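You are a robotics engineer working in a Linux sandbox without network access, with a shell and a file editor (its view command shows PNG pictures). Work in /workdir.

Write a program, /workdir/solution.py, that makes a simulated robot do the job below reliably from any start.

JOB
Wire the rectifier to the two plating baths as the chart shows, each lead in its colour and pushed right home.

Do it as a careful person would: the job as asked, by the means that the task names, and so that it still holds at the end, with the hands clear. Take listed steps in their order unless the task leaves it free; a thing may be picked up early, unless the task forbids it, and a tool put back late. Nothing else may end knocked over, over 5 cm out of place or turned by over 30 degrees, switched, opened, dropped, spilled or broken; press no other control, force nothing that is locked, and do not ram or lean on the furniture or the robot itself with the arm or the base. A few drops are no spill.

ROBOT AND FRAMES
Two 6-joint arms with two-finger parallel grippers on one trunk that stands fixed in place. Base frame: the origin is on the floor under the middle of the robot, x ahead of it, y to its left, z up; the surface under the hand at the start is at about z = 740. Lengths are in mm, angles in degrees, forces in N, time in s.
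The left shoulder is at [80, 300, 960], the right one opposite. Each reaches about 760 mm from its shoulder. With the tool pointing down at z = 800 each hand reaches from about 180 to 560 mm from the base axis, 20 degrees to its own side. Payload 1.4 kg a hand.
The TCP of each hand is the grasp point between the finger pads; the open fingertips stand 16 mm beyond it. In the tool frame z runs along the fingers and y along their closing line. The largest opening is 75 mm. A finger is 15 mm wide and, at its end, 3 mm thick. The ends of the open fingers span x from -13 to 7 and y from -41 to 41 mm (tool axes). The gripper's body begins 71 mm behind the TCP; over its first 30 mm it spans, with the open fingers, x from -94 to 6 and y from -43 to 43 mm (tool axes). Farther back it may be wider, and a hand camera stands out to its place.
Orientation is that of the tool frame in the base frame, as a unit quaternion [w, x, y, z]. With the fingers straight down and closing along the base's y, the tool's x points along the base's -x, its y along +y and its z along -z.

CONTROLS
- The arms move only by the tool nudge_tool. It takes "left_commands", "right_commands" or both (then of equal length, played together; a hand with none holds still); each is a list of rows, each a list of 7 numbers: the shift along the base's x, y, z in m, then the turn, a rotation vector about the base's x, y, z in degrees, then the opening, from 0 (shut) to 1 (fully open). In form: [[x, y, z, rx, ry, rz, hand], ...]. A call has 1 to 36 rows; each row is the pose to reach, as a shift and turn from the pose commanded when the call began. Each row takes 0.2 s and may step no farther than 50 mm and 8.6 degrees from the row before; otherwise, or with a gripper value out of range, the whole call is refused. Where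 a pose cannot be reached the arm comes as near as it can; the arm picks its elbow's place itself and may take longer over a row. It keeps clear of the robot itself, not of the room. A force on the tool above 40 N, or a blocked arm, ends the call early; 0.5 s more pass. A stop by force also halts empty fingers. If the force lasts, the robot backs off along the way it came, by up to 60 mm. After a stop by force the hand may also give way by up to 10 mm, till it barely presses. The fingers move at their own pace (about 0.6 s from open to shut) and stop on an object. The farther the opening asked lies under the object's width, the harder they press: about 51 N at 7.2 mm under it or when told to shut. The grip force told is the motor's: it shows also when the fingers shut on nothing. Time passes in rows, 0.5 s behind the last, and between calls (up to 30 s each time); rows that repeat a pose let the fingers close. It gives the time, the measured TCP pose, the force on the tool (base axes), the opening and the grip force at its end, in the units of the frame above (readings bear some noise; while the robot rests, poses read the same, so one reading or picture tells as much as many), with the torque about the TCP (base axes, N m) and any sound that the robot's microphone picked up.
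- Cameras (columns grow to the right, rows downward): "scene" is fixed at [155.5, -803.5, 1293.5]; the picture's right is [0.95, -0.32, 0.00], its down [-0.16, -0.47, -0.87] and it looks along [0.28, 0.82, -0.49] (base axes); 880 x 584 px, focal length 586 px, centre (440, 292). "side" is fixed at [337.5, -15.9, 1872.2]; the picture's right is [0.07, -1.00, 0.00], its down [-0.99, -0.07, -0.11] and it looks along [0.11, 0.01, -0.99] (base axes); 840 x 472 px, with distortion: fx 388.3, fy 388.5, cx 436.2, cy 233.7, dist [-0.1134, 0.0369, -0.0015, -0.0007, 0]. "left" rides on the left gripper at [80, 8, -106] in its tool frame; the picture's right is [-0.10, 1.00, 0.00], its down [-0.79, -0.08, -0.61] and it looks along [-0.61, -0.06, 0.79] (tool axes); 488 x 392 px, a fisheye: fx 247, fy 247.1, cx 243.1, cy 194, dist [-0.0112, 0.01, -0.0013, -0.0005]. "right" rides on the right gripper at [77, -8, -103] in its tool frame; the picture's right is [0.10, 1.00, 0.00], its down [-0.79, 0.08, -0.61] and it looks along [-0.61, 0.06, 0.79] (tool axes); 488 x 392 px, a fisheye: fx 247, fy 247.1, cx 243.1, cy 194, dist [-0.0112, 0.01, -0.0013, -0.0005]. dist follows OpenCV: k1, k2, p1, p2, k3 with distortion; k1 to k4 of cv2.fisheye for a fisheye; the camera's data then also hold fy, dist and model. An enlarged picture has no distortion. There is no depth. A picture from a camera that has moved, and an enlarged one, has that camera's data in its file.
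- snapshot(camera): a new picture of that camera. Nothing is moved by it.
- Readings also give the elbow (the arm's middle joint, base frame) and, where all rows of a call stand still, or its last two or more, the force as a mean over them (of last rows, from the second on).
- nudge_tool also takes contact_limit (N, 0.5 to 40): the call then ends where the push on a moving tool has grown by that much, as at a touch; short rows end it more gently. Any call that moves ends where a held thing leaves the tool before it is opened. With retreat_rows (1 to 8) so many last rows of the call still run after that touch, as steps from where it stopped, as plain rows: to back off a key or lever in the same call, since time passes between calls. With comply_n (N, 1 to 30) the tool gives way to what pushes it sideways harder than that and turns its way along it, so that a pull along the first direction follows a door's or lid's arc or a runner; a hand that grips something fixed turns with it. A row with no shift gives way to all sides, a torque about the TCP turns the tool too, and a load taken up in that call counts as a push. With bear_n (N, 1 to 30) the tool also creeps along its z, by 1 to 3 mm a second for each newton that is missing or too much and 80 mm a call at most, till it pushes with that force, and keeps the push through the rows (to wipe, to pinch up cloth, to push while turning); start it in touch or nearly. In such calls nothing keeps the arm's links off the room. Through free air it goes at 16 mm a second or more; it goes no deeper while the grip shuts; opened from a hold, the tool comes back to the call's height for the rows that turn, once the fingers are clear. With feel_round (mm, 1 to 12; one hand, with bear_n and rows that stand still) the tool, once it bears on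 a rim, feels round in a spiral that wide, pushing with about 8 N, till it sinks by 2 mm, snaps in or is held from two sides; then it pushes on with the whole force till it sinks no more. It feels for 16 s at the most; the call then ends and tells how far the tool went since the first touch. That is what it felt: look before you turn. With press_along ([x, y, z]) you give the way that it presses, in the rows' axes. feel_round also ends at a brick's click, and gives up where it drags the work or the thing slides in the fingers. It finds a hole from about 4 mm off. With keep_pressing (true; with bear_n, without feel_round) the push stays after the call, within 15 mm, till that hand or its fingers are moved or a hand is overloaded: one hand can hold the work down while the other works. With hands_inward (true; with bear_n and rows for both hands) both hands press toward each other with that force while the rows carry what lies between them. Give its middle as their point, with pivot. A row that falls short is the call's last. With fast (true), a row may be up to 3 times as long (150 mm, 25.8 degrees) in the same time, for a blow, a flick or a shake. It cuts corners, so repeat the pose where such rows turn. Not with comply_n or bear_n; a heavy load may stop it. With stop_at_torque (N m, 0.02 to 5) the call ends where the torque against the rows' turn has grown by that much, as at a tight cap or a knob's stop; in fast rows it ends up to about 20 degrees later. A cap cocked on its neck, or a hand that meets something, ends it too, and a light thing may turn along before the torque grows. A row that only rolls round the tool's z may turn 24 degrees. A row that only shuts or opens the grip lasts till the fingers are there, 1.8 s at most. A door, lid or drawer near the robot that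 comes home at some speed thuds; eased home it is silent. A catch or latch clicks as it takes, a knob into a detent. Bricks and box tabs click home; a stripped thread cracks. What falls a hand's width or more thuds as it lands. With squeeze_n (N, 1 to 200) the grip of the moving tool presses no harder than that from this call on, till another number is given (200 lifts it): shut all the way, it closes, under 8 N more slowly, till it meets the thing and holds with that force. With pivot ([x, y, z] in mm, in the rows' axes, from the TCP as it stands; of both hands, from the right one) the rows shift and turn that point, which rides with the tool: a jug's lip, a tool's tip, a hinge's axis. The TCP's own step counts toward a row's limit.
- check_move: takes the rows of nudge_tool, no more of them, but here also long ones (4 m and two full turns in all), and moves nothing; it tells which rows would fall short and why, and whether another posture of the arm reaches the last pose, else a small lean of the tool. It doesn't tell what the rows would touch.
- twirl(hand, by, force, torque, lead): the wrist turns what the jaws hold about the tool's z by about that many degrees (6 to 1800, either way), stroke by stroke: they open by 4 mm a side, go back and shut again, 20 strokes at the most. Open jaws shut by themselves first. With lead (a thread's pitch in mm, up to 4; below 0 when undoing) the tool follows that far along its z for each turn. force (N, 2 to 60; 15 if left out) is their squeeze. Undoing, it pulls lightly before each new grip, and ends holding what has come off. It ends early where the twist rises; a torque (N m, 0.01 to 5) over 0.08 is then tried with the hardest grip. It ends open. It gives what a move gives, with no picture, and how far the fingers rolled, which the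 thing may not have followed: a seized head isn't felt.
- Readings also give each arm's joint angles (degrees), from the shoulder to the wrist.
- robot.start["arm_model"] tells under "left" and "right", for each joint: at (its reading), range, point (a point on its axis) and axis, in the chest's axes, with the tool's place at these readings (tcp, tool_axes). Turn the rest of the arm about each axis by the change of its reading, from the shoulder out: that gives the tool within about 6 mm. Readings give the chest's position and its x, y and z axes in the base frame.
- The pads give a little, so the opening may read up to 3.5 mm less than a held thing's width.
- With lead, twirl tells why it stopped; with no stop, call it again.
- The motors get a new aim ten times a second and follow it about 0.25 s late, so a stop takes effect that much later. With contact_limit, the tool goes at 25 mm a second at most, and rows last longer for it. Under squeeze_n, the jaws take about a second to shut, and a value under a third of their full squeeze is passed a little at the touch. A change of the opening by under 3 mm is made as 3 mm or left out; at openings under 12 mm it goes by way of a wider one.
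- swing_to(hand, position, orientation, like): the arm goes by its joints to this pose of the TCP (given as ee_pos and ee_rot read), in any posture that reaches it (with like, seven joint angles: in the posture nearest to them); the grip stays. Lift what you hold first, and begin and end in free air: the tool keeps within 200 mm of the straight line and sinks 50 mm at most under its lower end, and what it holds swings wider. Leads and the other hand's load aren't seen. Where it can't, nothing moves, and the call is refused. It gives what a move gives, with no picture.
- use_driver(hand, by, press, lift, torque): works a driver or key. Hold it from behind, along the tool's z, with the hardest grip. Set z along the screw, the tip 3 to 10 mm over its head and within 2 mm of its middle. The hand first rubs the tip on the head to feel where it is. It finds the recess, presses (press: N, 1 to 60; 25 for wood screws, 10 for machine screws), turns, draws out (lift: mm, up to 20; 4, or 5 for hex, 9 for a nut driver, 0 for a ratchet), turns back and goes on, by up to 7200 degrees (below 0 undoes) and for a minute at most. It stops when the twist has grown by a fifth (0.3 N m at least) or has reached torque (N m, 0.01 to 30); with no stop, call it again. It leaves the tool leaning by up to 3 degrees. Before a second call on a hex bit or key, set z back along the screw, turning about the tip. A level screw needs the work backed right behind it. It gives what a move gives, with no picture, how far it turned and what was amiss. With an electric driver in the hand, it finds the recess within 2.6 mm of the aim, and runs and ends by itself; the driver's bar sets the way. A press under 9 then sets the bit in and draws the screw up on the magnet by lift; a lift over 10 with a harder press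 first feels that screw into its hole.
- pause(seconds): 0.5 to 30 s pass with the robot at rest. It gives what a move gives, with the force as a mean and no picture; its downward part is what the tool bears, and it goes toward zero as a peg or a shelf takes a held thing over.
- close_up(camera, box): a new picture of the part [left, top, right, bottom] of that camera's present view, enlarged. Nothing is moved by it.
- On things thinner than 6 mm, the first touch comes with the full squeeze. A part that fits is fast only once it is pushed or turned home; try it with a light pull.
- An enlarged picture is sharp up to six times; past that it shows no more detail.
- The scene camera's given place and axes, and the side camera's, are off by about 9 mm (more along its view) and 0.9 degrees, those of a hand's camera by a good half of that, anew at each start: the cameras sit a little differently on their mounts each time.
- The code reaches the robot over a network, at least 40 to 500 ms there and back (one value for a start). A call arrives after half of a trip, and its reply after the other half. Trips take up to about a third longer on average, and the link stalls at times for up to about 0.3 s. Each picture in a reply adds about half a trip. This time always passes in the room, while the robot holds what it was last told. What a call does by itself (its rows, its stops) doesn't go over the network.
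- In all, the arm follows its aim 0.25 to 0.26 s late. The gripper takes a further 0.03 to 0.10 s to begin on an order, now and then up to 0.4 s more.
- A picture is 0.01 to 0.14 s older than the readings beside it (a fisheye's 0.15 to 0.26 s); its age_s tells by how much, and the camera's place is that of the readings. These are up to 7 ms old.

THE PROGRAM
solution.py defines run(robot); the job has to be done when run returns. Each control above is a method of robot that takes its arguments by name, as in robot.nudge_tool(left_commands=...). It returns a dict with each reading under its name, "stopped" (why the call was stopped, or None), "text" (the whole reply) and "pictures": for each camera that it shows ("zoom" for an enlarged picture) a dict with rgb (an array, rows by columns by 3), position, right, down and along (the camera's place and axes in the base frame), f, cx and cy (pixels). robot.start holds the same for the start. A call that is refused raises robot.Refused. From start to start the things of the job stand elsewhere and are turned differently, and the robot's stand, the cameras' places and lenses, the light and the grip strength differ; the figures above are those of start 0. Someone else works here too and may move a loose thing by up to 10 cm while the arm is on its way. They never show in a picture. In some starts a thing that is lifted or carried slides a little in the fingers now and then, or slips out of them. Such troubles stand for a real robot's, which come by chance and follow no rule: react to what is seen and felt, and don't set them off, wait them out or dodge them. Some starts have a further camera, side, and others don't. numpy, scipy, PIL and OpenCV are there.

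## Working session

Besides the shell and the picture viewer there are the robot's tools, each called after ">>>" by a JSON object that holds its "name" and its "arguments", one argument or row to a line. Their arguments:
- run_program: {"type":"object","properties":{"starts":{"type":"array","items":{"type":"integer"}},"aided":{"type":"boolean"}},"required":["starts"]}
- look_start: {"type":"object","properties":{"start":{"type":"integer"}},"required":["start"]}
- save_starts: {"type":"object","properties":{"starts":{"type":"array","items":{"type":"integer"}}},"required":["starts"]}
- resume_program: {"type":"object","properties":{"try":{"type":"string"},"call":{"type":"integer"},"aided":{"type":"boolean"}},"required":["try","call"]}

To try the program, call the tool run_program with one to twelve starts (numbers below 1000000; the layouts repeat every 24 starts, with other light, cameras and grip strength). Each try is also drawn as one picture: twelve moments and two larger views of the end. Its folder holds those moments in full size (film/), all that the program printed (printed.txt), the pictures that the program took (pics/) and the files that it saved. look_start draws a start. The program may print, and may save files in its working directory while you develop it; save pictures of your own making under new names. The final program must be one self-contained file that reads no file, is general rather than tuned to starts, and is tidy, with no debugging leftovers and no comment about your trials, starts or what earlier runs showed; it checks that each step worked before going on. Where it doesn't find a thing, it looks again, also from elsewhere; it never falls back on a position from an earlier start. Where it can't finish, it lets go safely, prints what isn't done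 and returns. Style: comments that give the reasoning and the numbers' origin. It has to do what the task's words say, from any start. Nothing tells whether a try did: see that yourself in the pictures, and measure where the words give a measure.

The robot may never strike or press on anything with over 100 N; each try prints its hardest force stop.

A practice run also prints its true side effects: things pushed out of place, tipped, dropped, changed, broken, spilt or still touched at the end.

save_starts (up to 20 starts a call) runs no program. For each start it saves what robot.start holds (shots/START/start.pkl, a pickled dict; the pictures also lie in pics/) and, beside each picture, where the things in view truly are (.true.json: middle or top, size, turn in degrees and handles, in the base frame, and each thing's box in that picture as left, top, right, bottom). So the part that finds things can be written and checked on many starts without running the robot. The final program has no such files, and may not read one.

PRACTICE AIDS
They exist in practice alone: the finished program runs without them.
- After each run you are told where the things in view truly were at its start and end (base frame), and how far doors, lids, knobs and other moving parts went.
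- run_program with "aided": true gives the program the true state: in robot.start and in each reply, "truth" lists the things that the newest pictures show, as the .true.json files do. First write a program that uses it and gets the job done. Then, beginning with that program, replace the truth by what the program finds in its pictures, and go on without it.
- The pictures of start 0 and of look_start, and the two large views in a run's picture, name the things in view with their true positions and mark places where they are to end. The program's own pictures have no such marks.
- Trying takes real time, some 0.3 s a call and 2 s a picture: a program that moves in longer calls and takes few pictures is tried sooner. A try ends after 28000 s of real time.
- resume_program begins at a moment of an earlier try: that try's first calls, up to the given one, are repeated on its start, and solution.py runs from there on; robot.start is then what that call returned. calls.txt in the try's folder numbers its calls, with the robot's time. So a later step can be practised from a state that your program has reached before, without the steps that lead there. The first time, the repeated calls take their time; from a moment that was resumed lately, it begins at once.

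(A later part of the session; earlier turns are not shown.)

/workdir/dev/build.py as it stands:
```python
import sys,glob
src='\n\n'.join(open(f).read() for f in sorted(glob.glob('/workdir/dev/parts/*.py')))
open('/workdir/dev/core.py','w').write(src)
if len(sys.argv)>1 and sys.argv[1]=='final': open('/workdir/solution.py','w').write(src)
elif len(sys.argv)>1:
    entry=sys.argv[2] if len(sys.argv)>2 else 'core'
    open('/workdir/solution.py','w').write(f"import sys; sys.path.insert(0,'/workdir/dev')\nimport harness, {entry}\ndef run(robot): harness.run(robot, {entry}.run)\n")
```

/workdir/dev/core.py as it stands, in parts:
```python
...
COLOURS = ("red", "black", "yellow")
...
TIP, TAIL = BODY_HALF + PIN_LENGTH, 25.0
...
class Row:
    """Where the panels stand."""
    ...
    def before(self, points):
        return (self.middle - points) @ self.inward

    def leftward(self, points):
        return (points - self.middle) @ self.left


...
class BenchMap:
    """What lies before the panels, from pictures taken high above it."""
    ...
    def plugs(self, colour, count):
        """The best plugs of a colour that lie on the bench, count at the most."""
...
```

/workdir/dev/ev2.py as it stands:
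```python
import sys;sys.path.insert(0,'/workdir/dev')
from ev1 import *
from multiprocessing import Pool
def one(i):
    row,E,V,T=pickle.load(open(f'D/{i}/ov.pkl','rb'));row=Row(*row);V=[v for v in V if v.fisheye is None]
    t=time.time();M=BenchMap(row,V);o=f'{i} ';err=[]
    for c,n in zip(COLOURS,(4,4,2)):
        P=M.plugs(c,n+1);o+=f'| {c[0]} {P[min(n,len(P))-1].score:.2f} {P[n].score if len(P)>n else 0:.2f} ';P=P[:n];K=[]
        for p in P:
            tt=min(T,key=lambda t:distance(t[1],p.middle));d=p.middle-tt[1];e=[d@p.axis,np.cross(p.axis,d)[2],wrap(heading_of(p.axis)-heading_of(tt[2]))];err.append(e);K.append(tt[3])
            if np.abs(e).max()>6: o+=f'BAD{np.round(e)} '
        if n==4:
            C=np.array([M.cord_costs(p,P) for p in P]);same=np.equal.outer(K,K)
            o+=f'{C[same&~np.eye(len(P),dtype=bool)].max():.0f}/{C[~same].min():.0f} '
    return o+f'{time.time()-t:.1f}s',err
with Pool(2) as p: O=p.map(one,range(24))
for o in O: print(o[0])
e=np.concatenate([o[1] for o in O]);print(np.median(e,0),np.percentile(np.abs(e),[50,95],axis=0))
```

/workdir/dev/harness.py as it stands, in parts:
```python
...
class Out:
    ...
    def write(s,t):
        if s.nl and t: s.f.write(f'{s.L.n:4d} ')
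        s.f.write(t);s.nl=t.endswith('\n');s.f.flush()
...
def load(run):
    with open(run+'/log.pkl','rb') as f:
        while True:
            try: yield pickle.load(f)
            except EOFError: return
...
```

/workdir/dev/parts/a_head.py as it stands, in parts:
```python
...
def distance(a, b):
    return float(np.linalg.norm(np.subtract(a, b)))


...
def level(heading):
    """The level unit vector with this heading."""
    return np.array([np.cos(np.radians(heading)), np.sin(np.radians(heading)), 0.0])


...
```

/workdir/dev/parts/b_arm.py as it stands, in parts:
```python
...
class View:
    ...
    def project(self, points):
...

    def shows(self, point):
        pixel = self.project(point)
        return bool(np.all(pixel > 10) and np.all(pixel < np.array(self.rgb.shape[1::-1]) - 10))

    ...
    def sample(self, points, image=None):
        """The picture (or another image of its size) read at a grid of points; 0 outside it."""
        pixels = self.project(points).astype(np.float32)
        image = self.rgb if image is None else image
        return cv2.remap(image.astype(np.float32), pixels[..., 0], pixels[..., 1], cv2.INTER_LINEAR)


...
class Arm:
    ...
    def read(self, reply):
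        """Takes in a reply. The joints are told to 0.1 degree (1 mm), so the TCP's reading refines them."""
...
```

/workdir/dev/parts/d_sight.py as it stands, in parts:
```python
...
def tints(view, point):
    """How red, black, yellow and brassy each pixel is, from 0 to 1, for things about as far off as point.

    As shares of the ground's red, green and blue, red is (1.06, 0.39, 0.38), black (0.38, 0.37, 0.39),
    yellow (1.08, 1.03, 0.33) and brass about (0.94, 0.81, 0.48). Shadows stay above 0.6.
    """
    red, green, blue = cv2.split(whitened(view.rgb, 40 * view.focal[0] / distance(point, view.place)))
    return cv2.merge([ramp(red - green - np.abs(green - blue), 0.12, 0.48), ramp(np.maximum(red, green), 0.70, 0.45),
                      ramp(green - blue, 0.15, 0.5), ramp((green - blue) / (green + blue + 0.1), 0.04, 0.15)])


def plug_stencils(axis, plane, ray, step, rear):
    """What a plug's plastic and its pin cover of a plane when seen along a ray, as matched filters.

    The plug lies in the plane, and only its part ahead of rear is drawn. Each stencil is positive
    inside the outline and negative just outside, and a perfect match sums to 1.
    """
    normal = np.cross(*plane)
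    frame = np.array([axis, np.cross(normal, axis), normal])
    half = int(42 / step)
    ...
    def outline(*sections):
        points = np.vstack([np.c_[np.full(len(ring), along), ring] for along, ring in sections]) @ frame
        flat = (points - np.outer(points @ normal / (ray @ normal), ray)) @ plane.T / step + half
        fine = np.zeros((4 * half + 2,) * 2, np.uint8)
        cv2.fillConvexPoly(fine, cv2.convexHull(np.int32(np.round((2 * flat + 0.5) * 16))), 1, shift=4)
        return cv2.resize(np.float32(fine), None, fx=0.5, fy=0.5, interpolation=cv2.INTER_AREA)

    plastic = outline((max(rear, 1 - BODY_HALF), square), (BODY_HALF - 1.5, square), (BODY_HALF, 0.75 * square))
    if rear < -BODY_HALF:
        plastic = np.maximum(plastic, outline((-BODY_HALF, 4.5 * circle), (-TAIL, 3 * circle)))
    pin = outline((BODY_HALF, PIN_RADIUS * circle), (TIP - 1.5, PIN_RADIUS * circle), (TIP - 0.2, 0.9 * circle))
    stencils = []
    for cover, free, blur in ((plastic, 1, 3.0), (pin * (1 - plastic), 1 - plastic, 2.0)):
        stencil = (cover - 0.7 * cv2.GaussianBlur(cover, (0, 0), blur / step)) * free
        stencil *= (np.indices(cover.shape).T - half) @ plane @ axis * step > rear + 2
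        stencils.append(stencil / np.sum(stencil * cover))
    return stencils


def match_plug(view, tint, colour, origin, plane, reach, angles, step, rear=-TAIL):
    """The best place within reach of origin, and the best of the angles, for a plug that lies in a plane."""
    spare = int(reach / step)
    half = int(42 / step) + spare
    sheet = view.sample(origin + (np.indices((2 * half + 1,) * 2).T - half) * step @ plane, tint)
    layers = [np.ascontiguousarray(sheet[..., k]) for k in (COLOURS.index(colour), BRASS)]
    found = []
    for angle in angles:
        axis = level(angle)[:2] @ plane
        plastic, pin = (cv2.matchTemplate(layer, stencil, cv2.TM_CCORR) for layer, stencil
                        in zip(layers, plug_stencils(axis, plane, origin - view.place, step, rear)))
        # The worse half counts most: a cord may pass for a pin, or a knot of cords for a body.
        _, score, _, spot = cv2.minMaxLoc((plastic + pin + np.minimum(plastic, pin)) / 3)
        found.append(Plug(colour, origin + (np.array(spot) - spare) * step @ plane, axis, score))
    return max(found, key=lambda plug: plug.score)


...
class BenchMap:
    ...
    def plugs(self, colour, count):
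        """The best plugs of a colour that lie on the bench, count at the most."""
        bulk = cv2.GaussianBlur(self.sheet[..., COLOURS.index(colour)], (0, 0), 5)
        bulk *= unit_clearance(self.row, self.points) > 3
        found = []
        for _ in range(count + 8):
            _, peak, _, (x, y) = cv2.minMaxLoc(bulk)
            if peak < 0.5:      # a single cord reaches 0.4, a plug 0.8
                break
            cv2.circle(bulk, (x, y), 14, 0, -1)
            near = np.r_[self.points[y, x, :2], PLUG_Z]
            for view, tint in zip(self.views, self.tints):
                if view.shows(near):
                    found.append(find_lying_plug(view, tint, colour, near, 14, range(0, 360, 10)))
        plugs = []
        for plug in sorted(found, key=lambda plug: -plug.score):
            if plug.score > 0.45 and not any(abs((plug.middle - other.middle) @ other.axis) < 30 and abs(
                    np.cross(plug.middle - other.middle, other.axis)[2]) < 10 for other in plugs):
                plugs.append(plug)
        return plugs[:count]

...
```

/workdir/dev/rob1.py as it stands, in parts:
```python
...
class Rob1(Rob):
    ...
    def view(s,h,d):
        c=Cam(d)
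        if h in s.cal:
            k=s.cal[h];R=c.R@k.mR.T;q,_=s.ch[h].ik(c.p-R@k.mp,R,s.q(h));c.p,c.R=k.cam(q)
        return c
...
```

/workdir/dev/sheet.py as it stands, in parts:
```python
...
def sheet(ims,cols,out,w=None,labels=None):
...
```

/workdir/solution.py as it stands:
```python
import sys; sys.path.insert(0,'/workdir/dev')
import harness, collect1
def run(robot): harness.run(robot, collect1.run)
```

```bash
cd /workdir && python3 - <<'E'
p='/workdir/dev/parts/d_sight.py';s=open(p).read()
s=s.replace('''    stencils = []
    for cover, free, blur in ((plastic, 1, 3.0), (pin * (1 - plastic), 1 - plastic, 2.0)):
        stencil = (cover - 0.7 * cv2.GaussianBlur(cover, (0, 0), blur / step)) * free
''','''    beyond = outline((TIP + 2, 3 * circle), (TIP + 9, 4 * circle))    # a pin ends, a yellow cord goes on
    stencils = []
    for cover, bare, blur in ((plastic, 0, 3.0), (pin * (1 - plastic), beyond * (1 - pin), 2.0)):
        stencil = cover - 0.7 * cv2.GaussianBlur(cover, (0, 0), blur / step) * (1 - plastic * (1 - cover)) - 0.5 * bare
''')
s=s.replace("if view.shows(near):","if view.shows([near + 40 * level(heading) for heading in range(0, 360, 90)]):")
open(p,'w').write(s)
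p='/workdir/dev/parts/b_arm.py';s=open(p).read()
s=s.replace('''    def shows(self, point):
        pixel = self.project(point)
        return bool(np.all(pixel > 10) and np.all(pixel < np.array(self.rgb.shape[1::-1]) - 10))''','''    def shows(self, points):
        pixels = self.project(points)
        return bool(np.all(pixels > 0) and np.all(pixels < self.rgb.shape[1::-1]))''')
open(p,'w').write(s)
E
python3 dev/build.py; OMP_NUM_THREADS=1 python3 dev/ev2.py
```

```text
0 | r 0.51 0.00 6/40 | b 0.69 0.00 3/40 | y 0.68 0.50 6.1s
1 | r 0.59 0.00 BAD[-3.  3. 14.] 7/40 | b 0.82 0.00 3/40 | y 0.79 0.48 6.1s
2 | r 0.84 0.00 4/40 | b 0.90 0.00 2/40 | y 0.83 0.48 5.3s
3 | r 0.78 0.00 2/40 | b 0.89 0.00 2/40 | y 0.84 0.49 5.9s
4 | r 0.77 0.00 2/34 | b 0.76 0.00 2/40 | y 0.72 0.47 6.1s
5 | r 0.78 0.00 2/40 | b 0.86 0.00 2/40 | y 0.82 0.55 6.1s
6 | r 0.82 0.00 2/40 | b 0.87 0.00 2/40 | y 0.79 0.45 6.2s
7 | r 0.83 0.00 2/40 | b 0.85 0.00 2/40 | y 0.81 0.51 5.7s
8 | r 0.84 0.00 2/40 | b 0.90 0.00 1/29 | y 0.79 0.50 5.5s
9 | r 0.82 0.47 2/40 | b 0.89 0.00 2/40 | y 0.82 0.53 6.8s
10 | r 0.81 0.50 2/40 | b 0.88 0.00 3/40 | y 0.80 0.54 6.6s
11 | r 0.84 0.48 2/40 | b 0.91 0.00 3/40 | y 0.83 0.52 6.4s
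12 | r 0.81 0.00 3/40 | b 0.84 0.00 2/40 | y 0.80 0.48 6.5s
13 | r 0.88 0.00 3/40 | b 0.87 0.00 2/40 | y 0.88 0.54 6.4s
14 | r 0.83 0.00 3/40 | b 0.90 0.00 2/29 | y 0.77 0.51 6.6s
15 | r 0.85 0.00 2/40 | b 0.89 0.00 2/40 | y 0.81 0.49 6.2s
16 | r 0.57 0.00 BAD[-1.  2. -8.] 3/40 | b 0.89 0.00 2/33 | y 0.80 0.51 6.1s
17 | r 0.84 0.00 2/40 | b 0.90 0.00 2/40 | y 0.78 0.51 5.8s
18 | r 0.77 0.00 3/40 | b 0.82 0.00 2/40 | y 0.66 0.51 6.3s
19 | r 0.74 0.47 2/40 | b 0.89 0.00 2/31 | y 0.69 0.49 5.8s
20 | r 0.81 0.00 2/40 | b 0.90 0.00 2/40 | y 0.81 0.49 5.8s
21 | r 0.77 0.00 3/40 | b 0.87 0.00 2/11 | y 0.79 0.52 5.6s
22 | r 0.80 0.00 2/40 | b 0.85 0.00 2/40 | y 0.78 0.47 5.3s
23 | r 0.83 0.00 3/40 | b 0.87 0.00 2/40 | y 0.80 0.53 6.0s
[0.68 0.04 0.23] [[0.9  0.69 0.8 ]
 [2.71 1.93 2.49]]
```

```bash
cd /workdir && cat > /tmp/s.py <<'E'
import sys;sys.path.insert(0,'/workdir/dev')
from ev1 import *
ims=[];L=[]
for i in(0,1,16,18):
    row,E,V,T=pickle.load(open(f'D/{i}/ov.pkl','rb'));row=Row(*row);V=[v for v in V if v.fisheye is None];M=BenchMap(row,V)
    for c,n in zip(COLOURS,(4,4,2)):
        p=M.plugs(c,n)[-1]
        if p.score<0.7:
            for v,t in zip(V,M.tints):
                if v.shows(p.middle):
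                    P=p.middle+(np.indices((200,200)).T-100)*0.5@np.eye(3)[:2];tt=v.sample(P,t)
                    ims.append(np.vstack([v.sample(P)[...,::-1],255*tt[...,[3,3,COLOURS.index(c)]]]).astype(np.uint8));L.append(f'{i} {p.score:.2f} {distance(p.middle,v.place):.0f}')
sheet(ims,8,'v/a.png',None,L)
E
python3 /tmp/s.py
```

```text
(no output)
```

View /workdir/v/a.png

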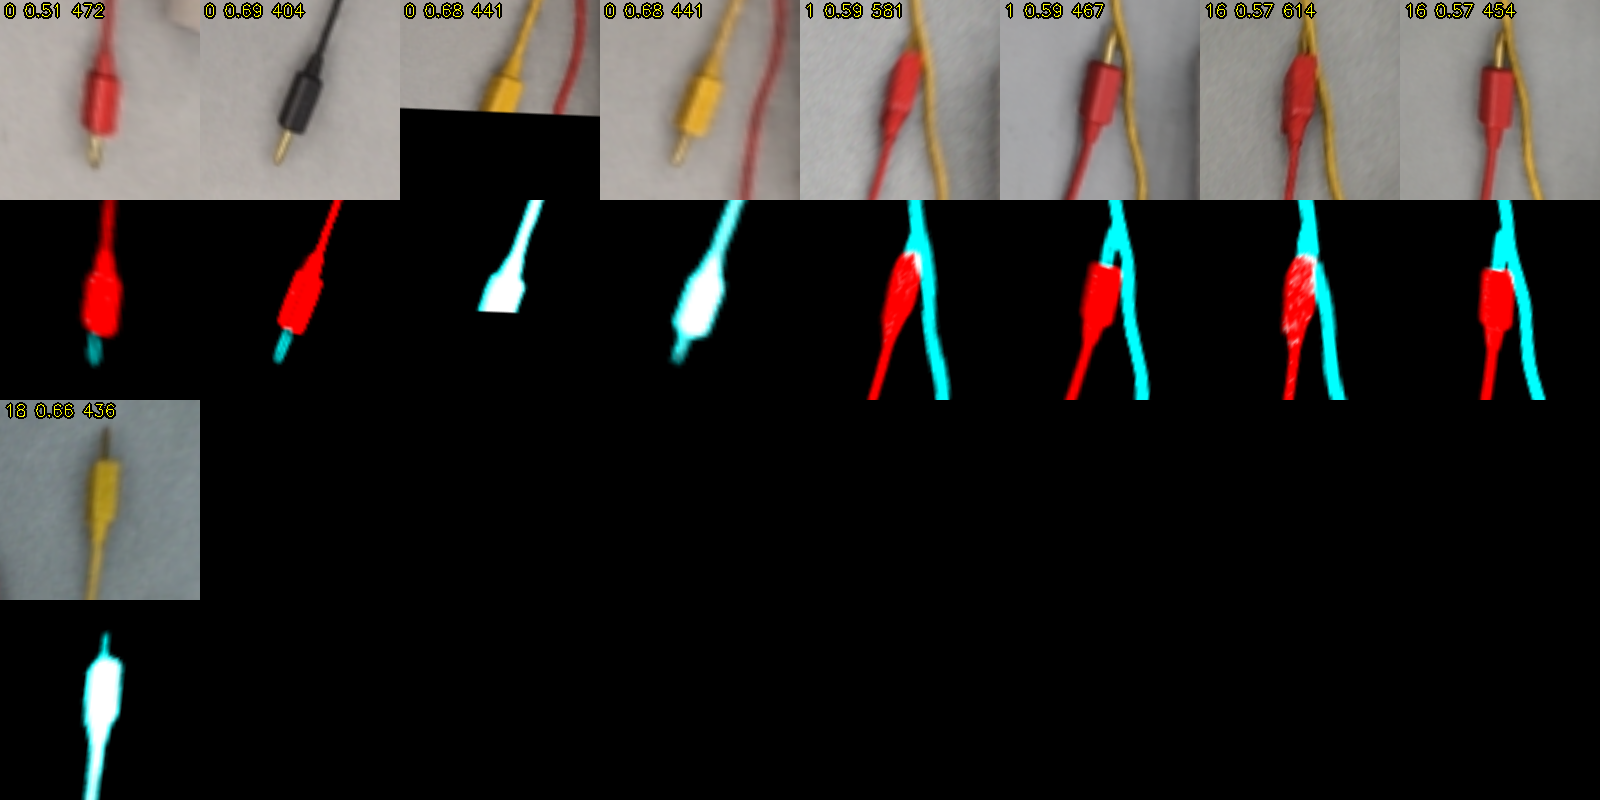

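```bash
cd /workdir && python3 - <<'E'
p='/workdir/dev/parts/d_sight.py';s=open(p).read()
s=s.replace("def plug_stencils(axis,","def plug_stencils(colour, axis,").replace("plug_stencils(axis, plane","plug_stencils(colour, axis, plane")
s=s.replace("    beyond = outline((TIP + 2, 3 * circle), (TIP + 9, 4 * circle))    # a pin ends, a yellow cord goes on","    # A yellow plug's own cord looks like a pin, but goes on where a pin ends.\n    beyond = outline((TIP + 2, 3 * circle), (TIP + 9, 4 * circle)) * (colour == \"yellow\")")
s=s.replace("""        # The worse half counts most: a cord may pass for a pin, or a knot of cords for a body.
        _, score, _, spot = cv2.minMaxLoc((plastic + pin + np.minimum(plastic, pin)) / 3)""","""        _, score, _, spot = cv2.minMaxLoc(0.65 * plastic + 0.35 * pin)""")
s=s.replace("0.04, 0.15)","0.03, 0.13)")
open(p,'w').write(s)
E
python3 dev/build.py; OMP_NUM_THREADS=1 python3 dev/ev2.py; cat runs/008_start0/out.txt 2>/dev/null | grep -v rot | cut -c1-150 | tail -32
```

```text
0 | r 0.68 0.00 5/40 | b 0.82 0.53 3/40 | y 0.71 0.51 6.3s
1 | r 0.79 0.00 2/40 | b 0.87 0.00 3/40 | y 0.80 0.49 6.2s
2 | r 0.85 0.00 4/40 | b 0.55 0.54 BAD[-134.   67.   77.] 2/40 | y 0.83 0.49 5.4s
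3 | r 0.82 0.00 2/40 | b 0.90 0.54 2/40 | y 0.84 0.50 6.1s
4 | r 0.82 0.00 2/34 | b 0.88 0.54 2/40 | y 0.75 0.47 6.2s
5 | r 0.82 0.00 2/40 | b 0.90 0.55 2/40 | y 0.83 0.55 6.1s
6 | r 0.82 0.00 2/40 | b 0.88 0.56 2/40 | y 0.79 0.46 7.3s
7 | r 0.84 0.00 2/40 | b 0.87 0.54 2/40 | y 0.81 0.51 6.7s
8 | r 0.84 0.00 2/40 | b 0.92 0.54 1/29 | y 0.79 0.51 5.9s
9 | r 0.83 0.49 2/40 | b 0.90 0.54 2/40 | y 0.82 0.53 6.5s
10 | r 0.82 0.55 2/40 | b 0.90 0.57 3/40 | y 0.80 0.54 6.7s
11 | r 0.85 0.50 2/40 | b 0.92 0.55 3/40 | y 0.83 0.53 6.8s
12 | r 0.82 0.00 2/40 | b 0.88 0.56 2/40 | y 0.80 0.49 6.9s
13 | r 0.89 0.00 3/40 | b 0.89 0.55 2/40 | y 0.88 0.54 6.3s
14 | r 0.83 0.00 3/40 | b 0.90 0.55 2/29 | y 0.78 0.52 6.5s
15 | r 0.86 0.48 2/40 | b 0.91 0.55 2/40 | y 0.82 0.49 6.4s
16 | r 0.81 0.00 2/40 | b 0.90 0.57 2/33 | y 0.82 0.52 6.2s
17 | r 0.85 0.00 2/40 | b 0.92 0.56 2/40 | y 0.79 0.52 5.6s
18 | r 0.84 0.00 3/40 | b 0.87 0.55 2/40 | y 0.73 0.52 6.5s
19 | r 0.81 0.49 2/40 | b 0.91 0.54 2/31 | y 0.76 0.49 5.7s
20 | r 0.83 0.00 2/40 | b 0.90 0.54 2/40 | y 0.82 0.49 5.6s
21 | r 0.83 0.00 2/40 | b 0.91 0.54 2/12 | y 0.81 0.53 5.9s
22 | r 0.80 0.00 2/40 | b 0.87 0.55 2/40 | y 0.79 0.48 5.3s
23 | r 0.83 0.00 3/40 | b 0.57 0.00 BAD[182.  -3. -80.] 2/40 | y 0.80 0.54 6.2s
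[0.8  0.05 0.22] [[0.95 0.68 0.79]
 [2.81 1.9  2.36]]
3 low [-0.74 -0.05 20.94] F [0.1, 0.2, 2.6] lag [-0.05  0.92  0.47 -0.8   0.69  0.22] w 30.2 0.1
4 8 [-1.86  0.85  6.62] F [-0.3, -1.3, 1.8] lag [ 0.07  0.47  0.27 -0.4   0.46 -0.46] w 30.2 0.0
5 0 [-1.97 -0.79  2.98] F [-1.1, 1.1, 7.6] lag [-0.02  1.42  0.25 -1.1   0.44 -0.02] w 30.2 0.0
6 -1 [-1.3  -0.12  2.96] F [-3.2, 0.1, 6.9] lag [ 0.17  1.46 -0.28 -1.6   0.31  0.63] w 30.2 0.1
7 shut [ 0.94 -0.5   2.93] F [-4.1, -0.1, 5.4] lag [ 0.14  1.27 -0.05 -1.34  0.14  0.51] w 11.0 51.0
7    truth [344.0, -387.0, 746.0] 90 -126.0
8 lift [ 1.19  0.04 49.98] F [1.2, 0.8, -2.9] lag [-0.1  -1.06 -0.4   0.22 -0.48 -0.08] w 11.0 50.6
9 pre [-59.83  -0.21  10.21] F [0.4, 1.7, -0.9] lag [-0.21  0.65 -0.55  0.18 -0.43 -0.37] w 11.0 51.4
10 standoff [-24.62   0.31  -0.15] F [-3.8, -0.3, 0.4] lag [-0.25  0.57 -0.54  0.28 -0.39 -0.35] w 11.0 50.6
11 -22 [-20.54  -1.28  -0.52] F [-4.7, 1.2, 0.9] lag [-0.06  0.3  -0.1  -0.03 -0.18 -0.11] w 11.0 50.6
12 -19 [-18.29   0.16   0.33] F [-3.0, -0.9, 1.6] lag [ 0.22  0.53 -0.53 -0.3   0.08  0.1 ] w 11.0 50.9
13 -16 [-17.58   0.02  -0.66] F [-6.3, -0.9, 0.1] lag [ 0.19  0.77 -1.    0.45  0.21 -0.01] w 11.0 51.3
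14    truth [512.0, -296.0, 786.0] 90 -11.0
15 F2 [-13.52   0.4   -0.32] F [-0.2, 0.5, 0.1] lag [-0.14  0.07 -0.77 -2.21  0.04 -0.16] w 11.0 51.4
16 F4 [-11.7    0.31  -0.2 ] F [-10.6, 1.1, -0.3] lag [-0.12  0.19 -1.89 -4.61  0.11 -0.15] w 11.0 50.8
17 F6 [-9.36 -0.32  0.26] F [-9.3, 0.6, -1.0] lag [-0.04  0.   -2.54 -6.89  0.13 -0.16] w 11.0 51.2
18    truth [519.0, -295.0, 785.0] 90 -36.0
19 F8 [-6.17 -0.07  0.25] F [-8.6, 0.2, -0.6] lag [-0.09 -0.28 -3.2  -8.99  0.11 -0.16] w 11.0 50.5
20 F10 [-3.84 -0.44  0.49] F [-16.3, 0.4, 1.5] lag [ -0.05  -0.36  -3.95 -11.53   0.11  -0.14] w 11.0 51.1
21 F12 [-2.26  0.2   0.88] F [-21.7, -0.9, 0.9] lag [ -0.13  -0.45  -4.56 -14.27   0.15  -0.12] w 11.0 50.7
22    truth [524.0, -295.0, 785.0] 89 -24.0
23 F14 [-0.46 -0.15  1.63] F [-21.6, 1.2, -1.3] lag [ -0.09  -0.61  -5.05 -16.92   0.17  -0.15] w 11.0 51.3
24 ['heard: snap']
24 F16 [ 3.28 -0.39  1.38] F [-21.4, -0.1, -0.7] lag [ -0.03  -1.37  -4.89 -19.41   0.27  -0.13] w 11.0 51.2
25 F18 [ 3.82 -0.17  1.89] F [-17.8, 1.5, 0.1] lag [ -0.11  -1.58  -5.46 -21.82   0.16  -0.13] w 11.0 51.4
26    truth [529.0, -295.0, 785.0] 89 -35.0
27 F20 [ 4.45 -0.48  2.29] F [-22.7, 0.6, -1.4] lag [ -0.02  -1.82  -5.96 -24.29   0.33  -0.16] w 11.0 50.6
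28 F22 [ 4.91 -0.49  2.53] F [-24.3, 0.9, -1.5] lag [ -0.02  -2.08  -6.45 -26.81   0.34  -0.16] w 11.0 51.6
29 STOP stopped in row 2 (right hand): the arm was blocked; the commanded pose is now the measured one
29 ['stops so far: 1', 'stopped in row 2 (right hand): the arm was blocked; the commanded pose is now the measured one']
29 F24 [-0.81  0.26 -0.13] F [-0.9, 1.9, -2.8] lag [ -0.12  -2.31  -6.91 -31.03   0.33  -0.3 ] w 11.0 51.3
30    truth [529.0, -295.0, 785.0] 89 -26.0
```

```bash
cd /workdir && cat > /tmp/s.py <<'E'
import sys;sys.path.insert(0,'/workdir/dev')
from ev1 import *
ims=[];L=[]
for i in(2,23):
    row,E,V,T=pickle.load(open(f'D/{i}/ov.pkl','rb'));row=Row(*row);V=[v for v in V if v.fisheye is None];M=BenchMap(row,V)
    im=np.uint8(255*M.sheet[...,[1,2,0]]).copy()
    for p in M.plugs('black',6): cv2.circle(im,(int(row.leftward(p.middle)+700),int(row.before(p.middle)+60)),20,(255,255,255))
    ims.append(im)
sheet(ims,1,'v/a.png',1000)
E
python3 /tmp/s.py
```

```text
(no output)
```

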